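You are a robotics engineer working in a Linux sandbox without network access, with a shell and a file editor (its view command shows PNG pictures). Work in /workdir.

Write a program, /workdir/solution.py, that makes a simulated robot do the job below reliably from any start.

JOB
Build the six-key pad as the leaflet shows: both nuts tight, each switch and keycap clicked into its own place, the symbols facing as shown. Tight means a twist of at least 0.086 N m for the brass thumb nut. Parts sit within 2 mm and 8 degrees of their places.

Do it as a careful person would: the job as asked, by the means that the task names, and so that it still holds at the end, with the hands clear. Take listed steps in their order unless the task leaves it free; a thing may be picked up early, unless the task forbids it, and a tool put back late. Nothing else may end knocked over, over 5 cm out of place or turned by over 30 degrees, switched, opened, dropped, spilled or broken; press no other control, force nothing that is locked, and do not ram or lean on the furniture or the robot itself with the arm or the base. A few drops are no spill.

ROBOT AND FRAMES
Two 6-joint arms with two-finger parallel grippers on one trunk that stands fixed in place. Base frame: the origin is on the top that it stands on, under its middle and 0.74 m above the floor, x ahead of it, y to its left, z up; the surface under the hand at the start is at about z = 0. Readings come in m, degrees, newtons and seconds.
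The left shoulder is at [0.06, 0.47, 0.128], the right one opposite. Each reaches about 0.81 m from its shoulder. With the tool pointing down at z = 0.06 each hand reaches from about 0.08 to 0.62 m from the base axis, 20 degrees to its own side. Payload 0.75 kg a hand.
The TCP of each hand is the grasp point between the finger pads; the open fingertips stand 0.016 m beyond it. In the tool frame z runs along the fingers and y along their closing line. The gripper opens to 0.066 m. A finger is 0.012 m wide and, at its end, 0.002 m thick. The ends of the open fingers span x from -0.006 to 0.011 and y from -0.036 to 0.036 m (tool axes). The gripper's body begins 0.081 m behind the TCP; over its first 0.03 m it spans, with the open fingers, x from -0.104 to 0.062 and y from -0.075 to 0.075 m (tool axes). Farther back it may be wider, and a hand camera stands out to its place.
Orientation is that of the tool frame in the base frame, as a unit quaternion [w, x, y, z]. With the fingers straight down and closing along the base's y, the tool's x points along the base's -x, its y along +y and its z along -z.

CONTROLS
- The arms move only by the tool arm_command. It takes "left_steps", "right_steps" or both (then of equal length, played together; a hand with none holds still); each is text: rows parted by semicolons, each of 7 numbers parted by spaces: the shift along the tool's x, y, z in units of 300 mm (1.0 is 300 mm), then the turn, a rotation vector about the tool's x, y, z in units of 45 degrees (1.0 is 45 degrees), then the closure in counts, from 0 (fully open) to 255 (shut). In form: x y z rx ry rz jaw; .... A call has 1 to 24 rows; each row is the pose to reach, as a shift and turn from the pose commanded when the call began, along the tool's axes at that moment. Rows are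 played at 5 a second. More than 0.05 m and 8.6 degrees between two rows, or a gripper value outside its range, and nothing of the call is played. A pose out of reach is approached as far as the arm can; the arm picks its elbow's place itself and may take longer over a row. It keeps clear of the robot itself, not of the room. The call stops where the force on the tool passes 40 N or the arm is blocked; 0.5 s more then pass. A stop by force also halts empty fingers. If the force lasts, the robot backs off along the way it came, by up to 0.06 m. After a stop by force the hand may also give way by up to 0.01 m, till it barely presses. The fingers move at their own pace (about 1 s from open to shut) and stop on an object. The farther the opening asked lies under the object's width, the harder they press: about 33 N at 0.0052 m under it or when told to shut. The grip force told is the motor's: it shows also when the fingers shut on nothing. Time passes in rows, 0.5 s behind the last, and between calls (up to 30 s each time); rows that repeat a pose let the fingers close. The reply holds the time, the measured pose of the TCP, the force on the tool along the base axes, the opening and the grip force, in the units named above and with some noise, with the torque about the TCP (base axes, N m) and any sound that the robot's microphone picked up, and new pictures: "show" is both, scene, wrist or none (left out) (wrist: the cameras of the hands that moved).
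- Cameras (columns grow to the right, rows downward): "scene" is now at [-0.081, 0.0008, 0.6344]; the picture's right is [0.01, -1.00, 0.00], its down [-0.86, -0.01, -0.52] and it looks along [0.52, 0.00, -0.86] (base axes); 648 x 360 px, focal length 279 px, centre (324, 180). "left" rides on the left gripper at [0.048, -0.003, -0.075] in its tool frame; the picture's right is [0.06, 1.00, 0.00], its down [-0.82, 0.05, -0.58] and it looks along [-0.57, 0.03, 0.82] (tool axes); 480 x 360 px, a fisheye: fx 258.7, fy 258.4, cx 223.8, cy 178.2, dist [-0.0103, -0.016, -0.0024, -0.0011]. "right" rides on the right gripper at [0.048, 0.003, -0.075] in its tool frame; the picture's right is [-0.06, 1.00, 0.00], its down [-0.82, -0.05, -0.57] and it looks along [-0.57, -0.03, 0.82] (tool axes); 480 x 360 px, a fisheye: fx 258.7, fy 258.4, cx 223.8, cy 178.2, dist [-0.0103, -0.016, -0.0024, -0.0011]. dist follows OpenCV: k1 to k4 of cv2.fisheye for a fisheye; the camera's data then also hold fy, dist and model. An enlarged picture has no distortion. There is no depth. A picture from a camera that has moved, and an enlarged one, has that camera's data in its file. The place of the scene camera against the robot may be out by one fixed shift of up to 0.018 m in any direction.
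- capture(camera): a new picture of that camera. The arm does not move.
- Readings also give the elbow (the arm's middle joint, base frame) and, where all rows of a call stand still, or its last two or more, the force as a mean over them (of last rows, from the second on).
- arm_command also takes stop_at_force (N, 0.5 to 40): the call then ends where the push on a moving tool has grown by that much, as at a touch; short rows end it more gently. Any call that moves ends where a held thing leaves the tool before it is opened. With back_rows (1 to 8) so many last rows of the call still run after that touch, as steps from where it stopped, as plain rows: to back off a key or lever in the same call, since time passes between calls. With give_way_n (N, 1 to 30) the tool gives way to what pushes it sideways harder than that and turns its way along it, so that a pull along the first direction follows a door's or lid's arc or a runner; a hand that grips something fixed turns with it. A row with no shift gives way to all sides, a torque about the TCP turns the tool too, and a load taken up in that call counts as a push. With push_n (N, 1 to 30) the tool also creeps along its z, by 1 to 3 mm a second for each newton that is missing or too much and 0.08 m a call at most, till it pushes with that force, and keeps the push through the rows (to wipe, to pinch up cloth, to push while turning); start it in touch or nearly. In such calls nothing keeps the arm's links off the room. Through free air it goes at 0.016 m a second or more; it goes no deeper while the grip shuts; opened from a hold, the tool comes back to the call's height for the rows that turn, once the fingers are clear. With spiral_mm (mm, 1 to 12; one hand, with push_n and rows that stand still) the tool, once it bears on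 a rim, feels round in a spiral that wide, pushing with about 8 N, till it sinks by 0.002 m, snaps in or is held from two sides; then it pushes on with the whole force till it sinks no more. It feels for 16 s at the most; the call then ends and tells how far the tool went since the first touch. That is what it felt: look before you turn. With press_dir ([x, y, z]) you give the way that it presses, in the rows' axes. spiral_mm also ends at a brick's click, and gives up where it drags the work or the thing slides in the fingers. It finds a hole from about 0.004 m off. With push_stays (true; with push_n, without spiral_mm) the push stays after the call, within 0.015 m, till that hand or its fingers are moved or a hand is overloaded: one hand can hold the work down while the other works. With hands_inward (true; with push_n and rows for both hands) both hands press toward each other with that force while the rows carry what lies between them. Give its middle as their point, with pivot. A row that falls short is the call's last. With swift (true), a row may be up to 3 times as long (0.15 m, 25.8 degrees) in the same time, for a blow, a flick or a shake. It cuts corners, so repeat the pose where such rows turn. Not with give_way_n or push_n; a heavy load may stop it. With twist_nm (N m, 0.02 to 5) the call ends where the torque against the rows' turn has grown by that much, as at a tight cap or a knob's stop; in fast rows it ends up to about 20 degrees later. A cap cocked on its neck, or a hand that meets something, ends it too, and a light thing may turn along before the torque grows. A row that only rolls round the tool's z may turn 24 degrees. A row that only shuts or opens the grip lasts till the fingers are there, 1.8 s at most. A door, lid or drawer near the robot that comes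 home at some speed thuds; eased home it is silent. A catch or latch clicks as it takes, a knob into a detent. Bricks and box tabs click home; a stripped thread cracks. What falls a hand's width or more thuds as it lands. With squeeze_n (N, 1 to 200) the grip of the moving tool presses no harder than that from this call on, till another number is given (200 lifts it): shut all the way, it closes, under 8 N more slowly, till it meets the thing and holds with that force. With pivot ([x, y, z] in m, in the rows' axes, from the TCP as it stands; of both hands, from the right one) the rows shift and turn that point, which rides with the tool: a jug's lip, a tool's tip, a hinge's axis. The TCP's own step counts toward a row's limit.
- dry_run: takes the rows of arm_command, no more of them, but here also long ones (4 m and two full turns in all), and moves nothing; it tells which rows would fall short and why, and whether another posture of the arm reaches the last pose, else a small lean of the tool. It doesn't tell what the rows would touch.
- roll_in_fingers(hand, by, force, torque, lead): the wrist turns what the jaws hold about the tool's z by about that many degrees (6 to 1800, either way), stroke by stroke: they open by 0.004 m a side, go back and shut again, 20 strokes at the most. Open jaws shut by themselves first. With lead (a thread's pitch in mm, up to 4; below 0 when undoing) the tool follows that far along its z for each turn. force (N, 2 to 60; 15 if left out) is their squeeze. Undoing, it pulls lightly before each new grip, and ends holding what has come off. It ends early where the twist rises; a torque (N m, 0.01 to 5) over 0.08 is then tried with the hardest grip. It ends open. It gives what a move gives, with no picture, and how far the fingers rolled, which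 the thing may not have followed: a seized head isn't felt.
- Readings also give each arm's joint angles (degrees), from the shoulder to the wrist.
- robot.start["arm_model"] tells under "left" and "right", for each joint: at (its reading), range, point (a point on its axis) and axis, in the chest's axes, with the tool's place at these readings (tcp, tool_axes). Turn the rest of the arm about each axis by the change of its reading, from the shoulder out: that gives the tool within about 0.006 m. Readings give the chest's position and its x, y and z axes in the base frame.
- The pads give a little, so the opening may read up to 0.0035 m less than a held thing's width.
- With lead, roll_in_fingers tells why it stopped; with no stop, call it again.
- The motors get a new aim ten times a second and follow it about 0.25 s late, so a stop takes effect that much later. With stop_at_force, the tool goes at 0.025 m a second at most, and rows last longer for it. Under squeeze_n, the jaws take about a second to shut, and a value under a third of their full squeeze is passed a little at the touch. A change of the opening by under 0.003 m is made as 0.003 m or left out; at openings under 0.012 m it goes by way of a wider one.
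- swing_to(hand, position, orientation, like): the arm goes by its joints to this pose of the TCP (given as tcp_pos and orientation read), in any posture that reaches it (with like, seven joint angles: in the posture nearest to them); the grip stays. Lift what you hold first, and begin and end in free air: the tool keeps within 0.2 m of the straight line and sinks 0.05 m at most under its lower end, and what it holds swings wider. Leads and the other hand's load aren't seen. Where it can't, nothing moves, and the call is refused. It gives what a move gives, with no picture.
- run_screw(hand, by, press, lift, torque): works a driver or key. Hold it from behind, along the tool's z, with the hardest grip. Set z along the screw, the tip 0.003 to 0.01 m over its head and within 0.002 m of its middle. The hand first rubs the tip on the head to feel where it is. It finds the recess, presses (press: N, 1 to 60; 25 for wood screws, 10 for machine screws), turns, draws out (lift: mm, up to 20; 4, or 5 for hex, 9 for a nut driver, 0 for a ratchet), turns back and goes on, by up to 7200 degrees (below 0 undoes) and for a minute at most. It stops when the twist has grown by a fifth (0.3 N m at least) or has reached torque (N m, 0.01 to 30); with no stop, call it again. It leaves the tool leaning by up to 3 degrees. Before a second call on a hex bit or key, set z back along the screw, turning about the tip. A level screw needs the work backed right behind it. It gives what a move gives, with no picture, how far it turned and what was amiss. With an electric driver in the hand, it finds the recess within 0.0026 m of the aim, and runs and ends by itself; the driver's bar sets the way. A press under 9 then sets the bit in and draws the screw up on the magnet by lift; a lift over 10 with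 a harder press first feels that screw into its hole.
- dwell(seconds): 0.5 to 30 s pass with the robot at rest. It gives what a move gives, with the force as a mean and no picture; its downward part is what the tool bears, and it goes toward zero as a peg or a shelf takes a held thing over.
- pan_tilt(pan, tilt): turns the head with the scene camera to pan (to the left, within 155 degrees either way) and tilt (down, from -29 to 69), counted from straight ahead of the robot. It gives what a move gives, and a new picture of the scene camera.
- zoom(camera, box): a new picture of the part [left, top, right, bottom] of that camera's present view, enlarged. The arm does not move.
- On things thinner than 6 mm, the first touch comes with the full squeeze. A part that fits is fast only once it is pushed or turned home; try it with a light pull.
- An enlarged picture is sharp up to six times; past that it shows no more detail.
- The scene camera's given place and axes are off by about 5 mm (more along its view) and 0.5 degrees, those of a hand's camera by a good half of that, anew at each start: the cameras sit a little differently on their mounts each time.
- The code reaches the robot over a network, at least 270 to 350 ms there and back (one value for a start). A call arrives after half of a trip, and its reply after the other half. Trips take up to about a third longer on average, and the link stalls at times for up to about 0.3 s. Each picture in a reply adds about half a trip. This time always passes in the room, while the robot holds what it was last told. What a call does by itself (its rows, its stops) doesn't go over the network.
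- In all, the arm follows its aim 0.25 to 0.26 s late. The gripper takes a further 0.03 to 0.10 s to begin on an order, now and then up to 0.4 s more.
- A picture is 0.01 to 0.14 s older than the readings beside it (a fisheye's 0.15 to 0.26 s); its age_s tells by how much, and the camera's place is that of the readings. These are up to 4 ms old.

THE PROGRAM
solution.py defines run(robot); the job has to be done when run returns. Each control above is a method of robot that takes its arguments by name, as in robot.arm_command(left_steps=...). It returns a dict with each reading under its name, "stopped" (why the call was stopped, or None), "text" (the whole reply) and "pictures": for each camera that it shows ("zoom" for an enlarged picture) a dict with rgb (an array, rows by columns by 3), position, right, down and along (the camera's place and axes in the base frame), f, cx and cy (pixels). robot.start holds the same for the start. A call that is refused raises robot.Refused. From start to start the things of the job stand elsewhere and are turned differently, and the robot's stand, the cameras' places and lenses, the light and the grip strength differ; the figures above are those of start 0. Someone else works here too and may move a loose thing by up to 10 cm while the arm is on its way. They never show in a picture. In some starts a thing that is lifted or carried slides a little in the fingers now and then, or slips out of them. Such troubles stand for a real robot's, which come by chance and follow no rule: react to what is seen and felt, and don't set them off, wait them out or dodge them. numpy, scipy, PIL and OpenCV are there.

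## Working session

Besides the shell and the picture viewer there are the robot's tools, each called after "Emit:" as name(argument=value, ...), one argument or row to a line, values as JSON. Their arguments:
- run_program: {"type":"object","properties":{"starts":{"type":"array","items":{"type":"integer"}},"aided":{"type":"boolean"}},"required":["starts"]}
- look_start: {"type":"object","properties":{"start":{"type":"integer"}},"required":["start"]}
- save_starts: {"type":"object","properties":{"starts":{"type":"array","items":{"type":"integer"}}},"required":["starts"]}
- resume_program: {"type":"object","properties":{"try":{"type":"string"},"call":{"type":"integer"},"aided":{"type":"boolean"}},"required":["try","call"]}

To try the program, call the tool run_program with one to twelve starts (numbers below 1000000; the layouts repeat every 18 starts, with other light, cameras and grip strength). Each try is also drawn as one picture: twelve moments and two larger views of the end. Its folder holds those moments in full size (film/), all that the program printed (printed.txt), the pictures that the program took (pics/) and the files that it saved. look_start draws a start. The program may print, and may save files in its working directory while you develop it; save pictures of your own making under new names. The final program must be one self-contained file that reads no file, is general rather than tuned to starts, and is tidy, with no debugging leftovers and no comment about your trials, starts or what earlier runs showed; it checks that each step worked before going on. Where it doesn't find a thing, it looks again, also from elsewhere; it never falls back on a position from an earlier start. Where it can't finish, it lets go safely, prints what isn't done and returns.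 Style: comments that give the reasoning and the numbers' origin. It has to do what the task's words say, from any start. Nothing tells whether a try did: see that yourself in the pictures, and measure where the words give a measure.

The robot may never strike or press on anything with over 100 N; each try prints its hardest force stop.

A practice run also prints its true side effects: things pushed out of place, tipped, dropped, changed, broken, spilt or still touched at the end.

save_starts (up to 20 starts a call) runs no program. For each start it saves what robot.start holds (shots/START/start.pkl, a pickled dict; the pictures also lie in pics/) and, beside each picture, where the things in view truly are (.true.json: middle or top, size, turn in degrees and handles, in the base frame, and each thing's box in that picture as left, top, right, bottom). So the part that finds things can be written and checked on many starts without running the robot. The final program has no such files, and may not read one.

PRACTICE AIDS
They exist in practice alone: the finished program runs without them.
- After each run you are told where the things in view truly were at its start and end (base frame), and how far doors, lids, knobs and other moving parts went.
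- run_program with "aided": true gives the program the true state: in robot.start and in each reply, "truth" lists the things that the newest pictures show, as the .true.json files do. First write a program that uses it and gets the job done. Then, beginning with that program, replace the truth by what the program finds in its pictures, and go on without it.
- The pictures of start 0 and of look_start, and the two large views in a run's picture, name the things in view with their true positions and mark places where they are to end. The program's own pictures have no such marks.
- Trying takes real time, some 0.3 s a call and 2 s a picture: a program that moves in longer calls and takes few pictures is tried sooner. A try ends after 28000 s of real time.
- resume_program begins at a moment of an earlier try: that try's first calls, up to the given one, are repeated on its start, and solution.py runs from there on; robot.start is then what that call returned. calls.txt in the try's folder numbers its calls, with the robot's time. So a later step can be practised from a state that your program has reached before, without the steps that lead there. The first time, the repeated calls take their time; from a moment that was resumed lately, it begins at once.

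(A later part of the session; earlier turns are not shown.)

```bash
cd /workdir; ls src dev; ls runs | tail -20
```

```text
dev:
__pycache__
a1.py
a2.py
a3.py
a4.py
a5.py
a6.py
a7.py
b1.py
b2.py
b3.py
b4.py
b5.py
b6.py
b7.py
b8.py
b9.py
bl.py
c1.py
c2.py
c3.py
c4.py
c5.py
cal.pkl
caps.pkl
caps2.pkl
capstat.py
ch.py
clicks.py
dv.py
e1.py
e1a.py
e1b.py
e2.py
e3.py
e4.py
e5.py
e6.py
e7.py
ed.py
exp.py
f1.py
f2.py
hand_old.py
harness.py
l1.py
l10.py
l2.py
l3.py
l4.pkl
l4.py
l5.py
l6.py
l7.pkl
l7.py
l8.py
l8old.py
l9.py
l9b.py
lib0.py
lows.pkl
mock.py
p1.py
p2.py
p3.py
plot.py
pos.pkl
poses.pkl
q1.py
q2.py
rp.py
rp2.py
rp3.py
rp4.py
s1.py
s10.py
s11.py
s12.py
s13.py
s2.py
s3.py
s4.py
s5.py
s6.py
s7.py
s8.py
s9.py
seg.sh
src_032
src_035
src_036
src_039
src_042
src_042b
src_043
src_044
src_old
survey_capture.py
sv.py
tops.pkl
tr.sh
trial.py
vis0.py
w1.py
y1.py
y2.py
y3.py
y4.pkl
y4.py
y5.py
y6.py
y7.py

src:
__pycache__
a_geometry.py
b_shapes.py
c_vision.py
d_arm.py
e_things.py
f_survey.py
g_hand.py
h_plan.py
i_sight.py
j_skills.py
k_job.py
043_start130
043_start135
043_start136
043_start137
043_start139
043_start140
043_start141
043_start152
044_start200
044_start201
044_start202
044_start203
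044_start204
044_start205
044_start206
044_start207
044_start208
044_start209
044_start210
044_start211
```

```bash
cd /workdir; cat src/j_skills.py src/k_job.py
```

```text
from i_sight import *


# ---------------------------------------------------------------- taking, laying down and mounting parts

TWIST = 0.12            # N m: well over the 0.086 asked for, and under the 0.22 at which the pads slip
NUT_GAP = 26.0          # mm: the open jaws pass round a nut with 4 mm to spare


def pinch(grasp, part):
    """From BACK over a part: looks once more from close by, goes round it and shuts the jaws."""
    hand = grasp.hand
    hand.glide(part.pose @ grasp.tool @ shift(z=-0.014))
    sight_loose(hand, part, 4 * MM)
    goal = part.pose @ grasp.tool
    hand.glide(goal @ shift(z=-2 * MM), 5 * MM)
    hand.settle(goal, 0.7 * MM, 0.5 * MM)
    if distance(hand.pose, goal) > 2.5 * MM:
        raise Trouble("the fingers do not get round it")
    close_on(hand, part, inverse(grasp.tool), grasp.width)


def close_on(hand, part, grasp, width):
    hand.grip(part.squeeze)
    if not part.width - 4 < hand.gap < width + 2.5:      # the pads give by up to 3.5 mm
        raise Trouble(f"the jaws shut to {hand.gap:.1f} mm")
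    hand.held, hand.grasp = part, grasp


def let_go(hand, gap):
    """Eases off any push, and opens."""
    hand.held.pose = hand.pose @ hand.grasp
    hand.glide(hand.pose)
    hand.open(gap)


def put_down(hand, T):
    """Lays the held part down at pose T, from 0.6 mm over the table."""
    part = hand.held
    hand.travel(shift(z=0.02) @ T @ inverse(hand.grasp))
    with suppress(Trouble):     # unseen, it is taken to sit as it did
        sight_held(hand)
    goal = shift(z=0.6 * MM) @ T @ inverse(hand.grasp)
    hand.glide(shift(z=2.5 * MM) @ goal, 5 * MM)
    hand.settle(goal, 3 * MM, 0.6 * MM, apply(hand.grasp, Piece.marks), tries=3)
    part.pose = part.settled(hand.pose @ hand.grasp)
    hand.open(hand.gap + 10)
    hand.glide(hand.pose @ shift(z=-BACK))


def free_roll(hand, nut, goal):
    """The widest range of the hand's spin at a pose in which its bracket meets nothing."""
    q = hand.joints(goal)
    widest = run = []
    for spin in range(-165, 166, 10) if q is not None else ():
        free = hand.clearance([hand.chain.tool(np.r_[q[:5], spin * hand.sense])], NUT_GAP, nut)[0] > 1.5 * MM
        run = run + [spin] if free else []
        widest = max(widest, run, key=len)
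    if len(widest) < 8:
        raise Trouble("there is no room to turn it")
    return widest[0], widest[-1], q[5] * hand.sense


def insert(hand, seat):
    """Brings the held part over a seat (in the pad's frame), and lowers it till it has gone in."""
    part, pad = hand.held, hand.room.base.pose

    def over(height):
        return shift(z=height) @ pad @ seat @ inverse(hand.grasp)

    if isinstance(part, Nut):       # the first stroke is to be a whole one
        first, _, spin = free_roll(hand, part, over(0))
        seat = seat @ turn("z", spin - first)
    hand.travel(over(part.entry + 0.012))
    pad = sight_both(hand)
    for _ in range(5):
        if isinstance(part, Cap):       # it has 2 mm to spare beside its neighbour
            hand.settle(over((CAP_HEIGHT + 2.5) * MM), MM, 1.5 * MM, apply(hand.grasp, part.marks), tries=4)
        hand.anchor()
        hand.glide(over(part.entry + 4 * MM), 4 * MM)
        pad = sight_both(hand)
        hand.settle(over(part.entry + 1.2 * MM), 0.33 * MM, 0.6 * MM, apply(hand.grasp, part.marks), tries=10)
        hand.glide(over(part.landing), MM)
        if isinstance(part, Piece):
            hand.press(over(part.landing), 3, 6, 6)
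        pad = sight_both(hand)
        if isinstance(part, Switch) and not is_in(part, pad) and part.standing(pad)[1] < part.landing:
            # Its hole leaves 0.15 mm a side, which is finer than the arm: it feels its way in.
            hand.hold(2, may_stop=True, push_n=18, spiral_mm=2)
            pad = sight_both(hand)
        if is_in(part, pad):
            return pad
    raise Trouble("it does not go in")


def is_in(part, pad):
    return part.fast or part.sits(pad, part.caught)


def lower_board(hand, pad):
    """Lowers the held board along the studs, to where it can be let go."""
    board = hand.held
    height = release_height(board, inverse(hand.grasp), hand.gap)
    goal = shift(z=height + 0.6 * MM) @ pad @ board.seat @ inverse(hand.grasp)
    hand.glide(shift(z=MM) @ goal, 2 * MM)
    hand.settle(goal, 0.45 * MM, 0.5 * MM, apply(hand.grasp, board.marks), tries=5)
    if height < 0.5 * MM:       # a board can hang on a stud
        hand.press(shift(z=-height - 0.6 * MM) @ goal, 2, 5, 5)


def line_up(grasp, plate):
    """From BACK over the loose plate: shifts it till its holes lie over those of the circuit board.

    Each board has play on the studs, but a switch has to pass through both: its pin has 0.35 mm
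    to spare in the one and its body 0.15 mm in the other.
    """
    hand, keys = grasp.hand, rect(95, 0, 0) * MM
    for spare in (0.4, 0.45, 0.55, 0.7):
        move, holes = sight_layers(hand), apply(plate.pose, keys)
        if np.linalg.norm(apply(move, holes) - holes, axis=1).max() < spare * MM:
            return
        pinch(grasp, plate)
        goal = shift(z=0.8 * MM) @ sight_layers(hand) @ hand.pose
        hand.glide(shift(z=0.8 * MM) @ hand.pose)
        hand.settle(goal, 0.3 * MM, 0.4 * MM, apply(hand.grasp, keys), tries=10)
        hand.open(grasp.opening)
        hand.lift(0.025)


def click_home(hand):
    """Presses harder and harder till it clicks; the robot itself stops at 40 N."""
    part, start = hand.held, hand.pose
    for force in range(10, 71, 4):      # friction and the soft wrist take up to half of what is ordered
        # The part slides in the fingers, so each push counts from the height that has been reached.
        sunk, squeeze = start[2, 3] - hand.pose[2, 3], max(part.squeeze, 1.5 * force)
        if part.fast or sunk > 6 * MM or hand.push > 34:
            return
        if hand.press(shift(z=-sunk) @ start, force - 2, force, force, may_stop=True, squeeze_n=squeeze):
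            return


def tamp(hand, cap):
    """Presses home a keycap that slid in the pads, with the shut fingertips on its top."""
    top = pose(hand.pose[:3, :3], apply(cap.pose, (0, 0, CAP_HEIGHT * MM)))
    hand.open(0)
    hand.settle(shift(z=2 * MM) @ top, MM, MM)
    hand.glide(top, MM)
    hand.held, hand.grasp = cap, inverse(hand.pose) @ cap.pose
    click_home(hand)
    hand.held = None
    hand.lift(0.025)


def stroke(hand, degrees, step, twist):
    """Turns the held nut by up to so many degrees; tells whether the twist ended that."""
    # Pressed down, the base stays put; left free, it turns along at about 0.08 N m.
    hand.press(hand.pose, 6, 12, 12)
    calls = int(np.ceil(degrees / 110))
    for _ in range(calls):
        stopped = hand.roll(degrees / calls, step, twist_nm=twist, may_stop=True)
        if stopped and "torque" not in stopped:
            raise Trouble(stopped)
        if stopped:
            return True
    return False


def regrip(hand, spin, aside):
    """Lets the nut go, turns back to `spin` and takes it again, `aside` of the pads' middle. Returns its height."""
    nut = hand.held
    let_go(hand, NUT_GAP)
    hand.anchor()
    hand.roll(spin - hand.spin)
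    pad = sight_seated(hand, nut)
    if not nut.sits(pad, nut.caught):
        raise Trouble("it has come off its stud")
    nut.pose = shift(*nut.pose[:3, 3]) @ turn("z", bearing(-hand.pose[:3, 0]))
    tool = shift(aside, 0, nut.tips) @ DOWN
    if distance(hand.pose, nut.pose @ tool) > 8 * MM:
        raise Trouble("the pad has slid away")
    hand.settle(nut.pose @ tool, 0.55 * MM, 0.8 * MM)
    close_on(hand, nut, inverse(tool), nut.width)
    return nut.standing(pad)[1]


def tighten(hand, pad, until):
    """Runs the held nut down, some seven turns, till it is under the height `until` or else tight.

    For the long strokes it has to sit on the wrist's axis, near the pads' rear edge, where a hard
    twist would squeeze it out. So these end at half the twist, and a short one from the pads'
    middle finishes it. A stop comes a quarter of a second late, hence the slow rows near the end.
    """
    nut = hand.held
    first, last, _ = free_roll(hand, nut, hand.pose)
    height, finishing, stops = nut.standing(pad)[1], 0, 0
    for _ in range(40):
        if height < until:
            return False
        if finishing:
            finishing -= 1
            # Each further stop in a row makes it likelier that the height is misjudged than that the thread binds.
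            stops = stops + 1 if stroke(hand, 45, 2, TWIST) else 0
            if stops and height < nut.home * min(stops, 3):
                return True
        elif stroke(hand, last - hand.spin, 5 if height < 1.3 * MM else 15, TWIST / 2) and height < 3 * MM:
            finishing = 3 if height < 1.3 * MM else 1
        height = regrip(hand, first, 0 if finishing else -TIPS[0, 3])
    raise Trouble("it does not get tight")


def fasten(hand, pad, loosely):
    """Drives home the held part that has gone in, and lets it go. A nut may be left `loosely`, 2 mm up."""
    part = hand.held
    if isinstance(part, Board):
        lower_board(hand, pad)
    elif isinstance(part, Nut):
        part.fast = tighten(hand, pad, 2.6 * MM if loosely else -np.inf)
    else:
        click_home(hand)
    let_go(hand, hand.gap + 9)
    hand.lift(0.025)
    if isinstance(part, Cap) and not part.fast and part.sits(sight_seated(hand, part), part.caught):
        tamp(hand, part)
from j_skills import *


# ---------------------------------------------------------------- the job

TRIES = 7       # so often a part may go wrong before the job is given up
LEANS = [(yaw, pitch, 0) for pitch in (-15, 0, 20) for yaw in (0, -40, 40, -90, 90, -140, 140)]


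class Job:
    def __init__(self, robot):
        self.robot, self.room, self.head = robot, Room(robot.start), Head(robot)
        self.hands = [Hand(robot, side, self.room) for side in ("left", "right")]
        self.lay = 0.0      # the tilt at which the part in hand lay
        self.aim = DOWN     # the tool's pose at the grasp that was chosen last
        self.earlier = None     # a top view from before the present part was touched
        self.line_ups = 3   # tries that are left to line the boards up

    def park(self, but=None):
        for hand in self.hands:
            if hand is not but:
                hand.park()

    def go(self, hand, goal, opening):
        """Only one hand is over the work at a time."""
        self.park(but=hand)
        hand.opening = opening
        hand.travel(goal)

    def go_and_see(self, point, span):
        """Takes the nearer hand to where its camera sees a point from `span` away, or a little farther."""
        for hand in sorted(self.hands, key=lambda hand: np.linalg.norm(hand.shoulder - point)):
            for goal in vantages(hand, point, LEANS, ((span, 0.65), (span + 0.04, 0.65)), 0.012):
                self.go(hand, goal, FULL_GAP)
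                return hand
        raise Trouble("no hand gets to see the place")

    # ---- finding things

    def prepare(self):
        """Calibrates the cameras and arms on the base, and finds all things."""
        for pan, tilt_down in ((0, 62), (8, 58), (-8, 58)):
            try:
                self.robot.pan_tilt(pan=pan, tilt=tilt_down)
                self.park()
                sightings = find_landmarks(self.head.view(), self.room, self.head)
                for hand in self.hands:
                    hand.find_fingers()
                    sight_landmark(hand, sightings)
                    hand.park()
                landmark = self.room.base.pose
                self.survey(tumbled=False)
                base = self.room.base.pose
                if base is None or distance(base, landmark) > 2 * MM or angle(base, landmark) > 1:
                    raise Trouble("the base was moved while the arms were calibrated on it")
                self.room.base.pose = landmark
                return
            except Trouble as trouble:
                print(f"Looking again: {trouble}.")
                for part in self.room.parts:
                    part.pose = None
        raise Trouble("the cameras do not show the work")

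    def survey(self, tumbled=True):
        """With the arms out of the way, checks where everything is. Returns the top view."""
        self.park()
        room, view = self.room, self.head.view()
        find_leaflet(view, room)
        for board in room.parts[:2]:
            board.heading = board.heading if board.pose is None else board.pose
        pad = room.base.pose
        riders = [] if pad is None else [part for part in room.parts if part.by_seat(pad)]
        if pad is not None:
            room.base.pose = find_again(view, room, room.base)
        if room.base.pose is None:
            room.base.pose = find_flat(view, room, room.base, room.pad())
        for part in riders:
            part.pose = None if room.base.pose is None else room.base.pose @ inverse(pad) @ part.pose
        changed = None if self.earlier is None else changes(view, self.earlier, room.base)
        for thing in room.things(room.robot, room.leaflet, room.base):
            untouched = (changed is not None and thing.pose is self.earlier.poses.get(thing)
                         and changed[cover(view, [thing], 0) > view.blind].sum() < 100)     # pixels; a piece has 600
            if not (thing.mounted or untouched):
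                thing.pose = find_again(view, room, thing)
        find_missing(view, room, tumbled, changed)
        return view

    def memorise(self):
        """Keeps a top view in which all things are accounted for: whatever falls will show as a change from it."""
        view = self.survey()
        view.poses = {thing: thing.pose for thing in self.room.things()}
        self.earlier = view if all(thing.pose is not None for thing in (self.room.base, *self.room.parts)) else None

    def views(self, thing):
        """Top views by the scene camera, and then by the hands' at a thing's seat and all over the table."""
        self.park()
        yield self.head.view()
        places = [((x, y * side, 0), 0.24, 0.15) for side in (1, -1) for x, y in
                  ((0.2, 0.08), (0.38, 0.08), (0.38, 0.26), (0.5, 0.3), (0.38, 0.44), (0.2, 0.26), (0.03, 0.26), (0.03, 0.09))]
        if thing.seat is not None and self.room.base.pose is not None:
            places.insert(0, (apply(self.room.base.pose, thing.seat[:3, 3]), 0.15, 0.06))
        for place, span, radius in places:
            with suppress(Trouble):
                hand = self.go_and_see(np.array(place), span)
                view = top_view(hand.look([place], radius))
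                fingers = Thing("fingers", finger_screen(hand.gap))
                fingers.pose = hand.pose
                view.blind = cover(view, [fingers], 4)
                yield view

    def hunt(self, thing):
        """Looks for a missing thing from place after place, and follows each lead up from close by."""
        self.survey()
        views = self.views(thing)
        while thing.pose is None:
            view = next(views, None)
            if view is None:
                thing.bad_leads.clear()
                raise Trouble(f"no camera shows the {thing.name}")
            find_missing(view, self.room)
            if isinstance(thing, Piece) and thing.pose is not None:
                with suppress(Trouble):
                    sight_loose(self.go_and_see(thing.pose[:3, 3], 0.15), thing, 0.01)

    # ---- building

    def approach(self, part):
        """Chooses a grasp and brings its hand over the part; the close look may change the choice."""
        there = None
        for _ in range(3):
            grasp = choose_grasp(self.hands, part)
            if grasp is None and there is not None:
                break
            if grasp is None:       # the scene camera's millimetres may be all that is missing
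                there = self.go_and_see(part.pose[:3, 3], 0.15)
            else:
                self.aim = part.pose @ grasp.tool
                goal = self.aim @ shift(z=-BACK)
                if there is grasp.hand and distance(there.pose, goal) < 0.018 and angle(there.pose, goal) < 15:
                    there.opening = grasp.opening
                    return grasp
                there = grasp.hand
                self.go(there, goal, grasp.opening)
            before = part.pose
            sight_loose(there, part, 0.01)
        if grasp is None:
            raise Trouble("neither hand can get at it")
        if angle(before, part.pose) > 15:
            raise Trouble("it shows differently from each side")
        return grasp

    def lay_down(self, hand, roll=False):
        """Puts the held part on the table, as it lay before or rolled one step nearer to upright."""
        part, tilted = hand.held, self.lay
        rest = next_rest(part, tilted) if roll else min(part.rests, key=lambda rest: abs(rest - tilted))
        put_down(hand, choose_spot(self.hands, hand, rest))

    def advance(self, part):
        """Takes a part one step on: to a better place, nearer to upright, or home."""
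        for thing in (self.room.base, part):
            if thing.pose is None:
                self.hunt(thing)
        grasp, pad = self.approach(part), self.room.base.pose
        hand, begun = grasp.hand, False
        self.lay = tilt(part.pose)
        if part.by_seat(pad):       # an earlier step has left it there
            pad = sight_pad(hand, part)
            part.mounted = part.is_home(pad)
            if part.mounted:
                return
            begun = isinstance(part, Nut) and grasp.purpose == "seat" and part.sits(pad, part.caught, 4 * MM)
        pinch(grasp, part)
        if not begun:
            hand.lift(0.025)
            sight_held(hand)
            seat = choose_seat(hand, part, inverse(hand.grasp), hand.gap)[1] if grasp.purpose == "seat" else None
            if seat is None:
                return self.lay_down(hand, grasp.purpose == "roll")
            pad = insert(hand, seat)
        loosely = isinstance(part, Nut) and self.line_ups > 0
        fasten(hand, pad, loosely)
        part.mounted = part.fast or part.is_home(sight_seated(hand, part))
        if loosely:
            self.line_up()
        elif not part.mounted:
            raise Trouble("it is not home")

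    def line_up(self):
        """Starting a nut jolts the loose boards, so they are lined up after that and before it clamps them."""
        self.line_ups -= 1
        plate = self.room.parts[1]
        grasp = best_grasp(self.hands, plate, self.room.base.pose @ plate.seat, "move")
        if grasp is not None:
            self.go(grasp.hand, self.room.base.pose @ plate.seat @ grasp.tool @ shift(z=-BACK), grasp.opening)
            line_up(grasp, plate)
        self.line_ups = 0

    def free_hands(self):
        """After a mishap: lays down what a hand still holds, and backs the fingers out."""
        for hand in self.hands:
            part = hand.held
            if part is not None:
                part.pose = hand.pose @ hand.grasp
            if part is not None and hand.gap > 8:
                # What is on its stud or has clicked in would take the pad along.
                if not (part.fast or distance(part.pose, self.room.base.pose @ part.seat) < part.caught + MM):
                    with suppress(Trouble):
                        hand.lift(0.025)
                        self.lay_down(hand)
                if hand.held is not None:
                    with suppress(Trouble):
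                        hand.glide(shift(z=-hand.pose[2, 3]) @ hand.pose, 5 * MM, stop_at_force=8, may_stop=True)
            if hand.pose[2, 3] < 0.06 or hand.held is not None:
                hand.open(hand.gap + 8)
                with suppress(Trouble):
                    hand.lift(0.03)

    def build(self, parts):
        """Fits the parts in their order. After a mishap, it sees anew where all things are."""
        for part in parts:
            mishaps = steps = 0
            while not part.mounted:
                steps += 1
                if mishaps >= TRIES or steps > 3 * TRIES:
                    raise Trouble(f"the {part.name} cannot be fitted")
                try:
                    if steps == 1:
                        self.memorise()
                    self.advance(part)
                except (Trouble, self.robot.Refused) as trouble:
                    print(f"The {part.name}: {trouble}.")
                    mishaps += 1
                    self.free_hands()
                    part.mounted = part.fast
                    part.bad_grasps.append(self.aim)
                    if mishaps % 3 == 0 and isinstance(part, Piece):     # it may not lie as it seemed to
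                        part.pose = None
                    with suppress(Trouble):
                        self.survey()


def run(robot):
    job = Job(robot)
    try:
        job.prepare()
        job.build(job.room.parts)
    except (Trouble, robot.Refused) as trouble:
        print(f"Giving up: {trouble}.")
    job.free_hands()
    with suppress(Trouble):
        job.park()
    undone = [part.name for part in job.room.parts if not part.mounted]
    print("Not fitted: " + ", ".join(undone) + "." if undone else "The pad is built.")
```

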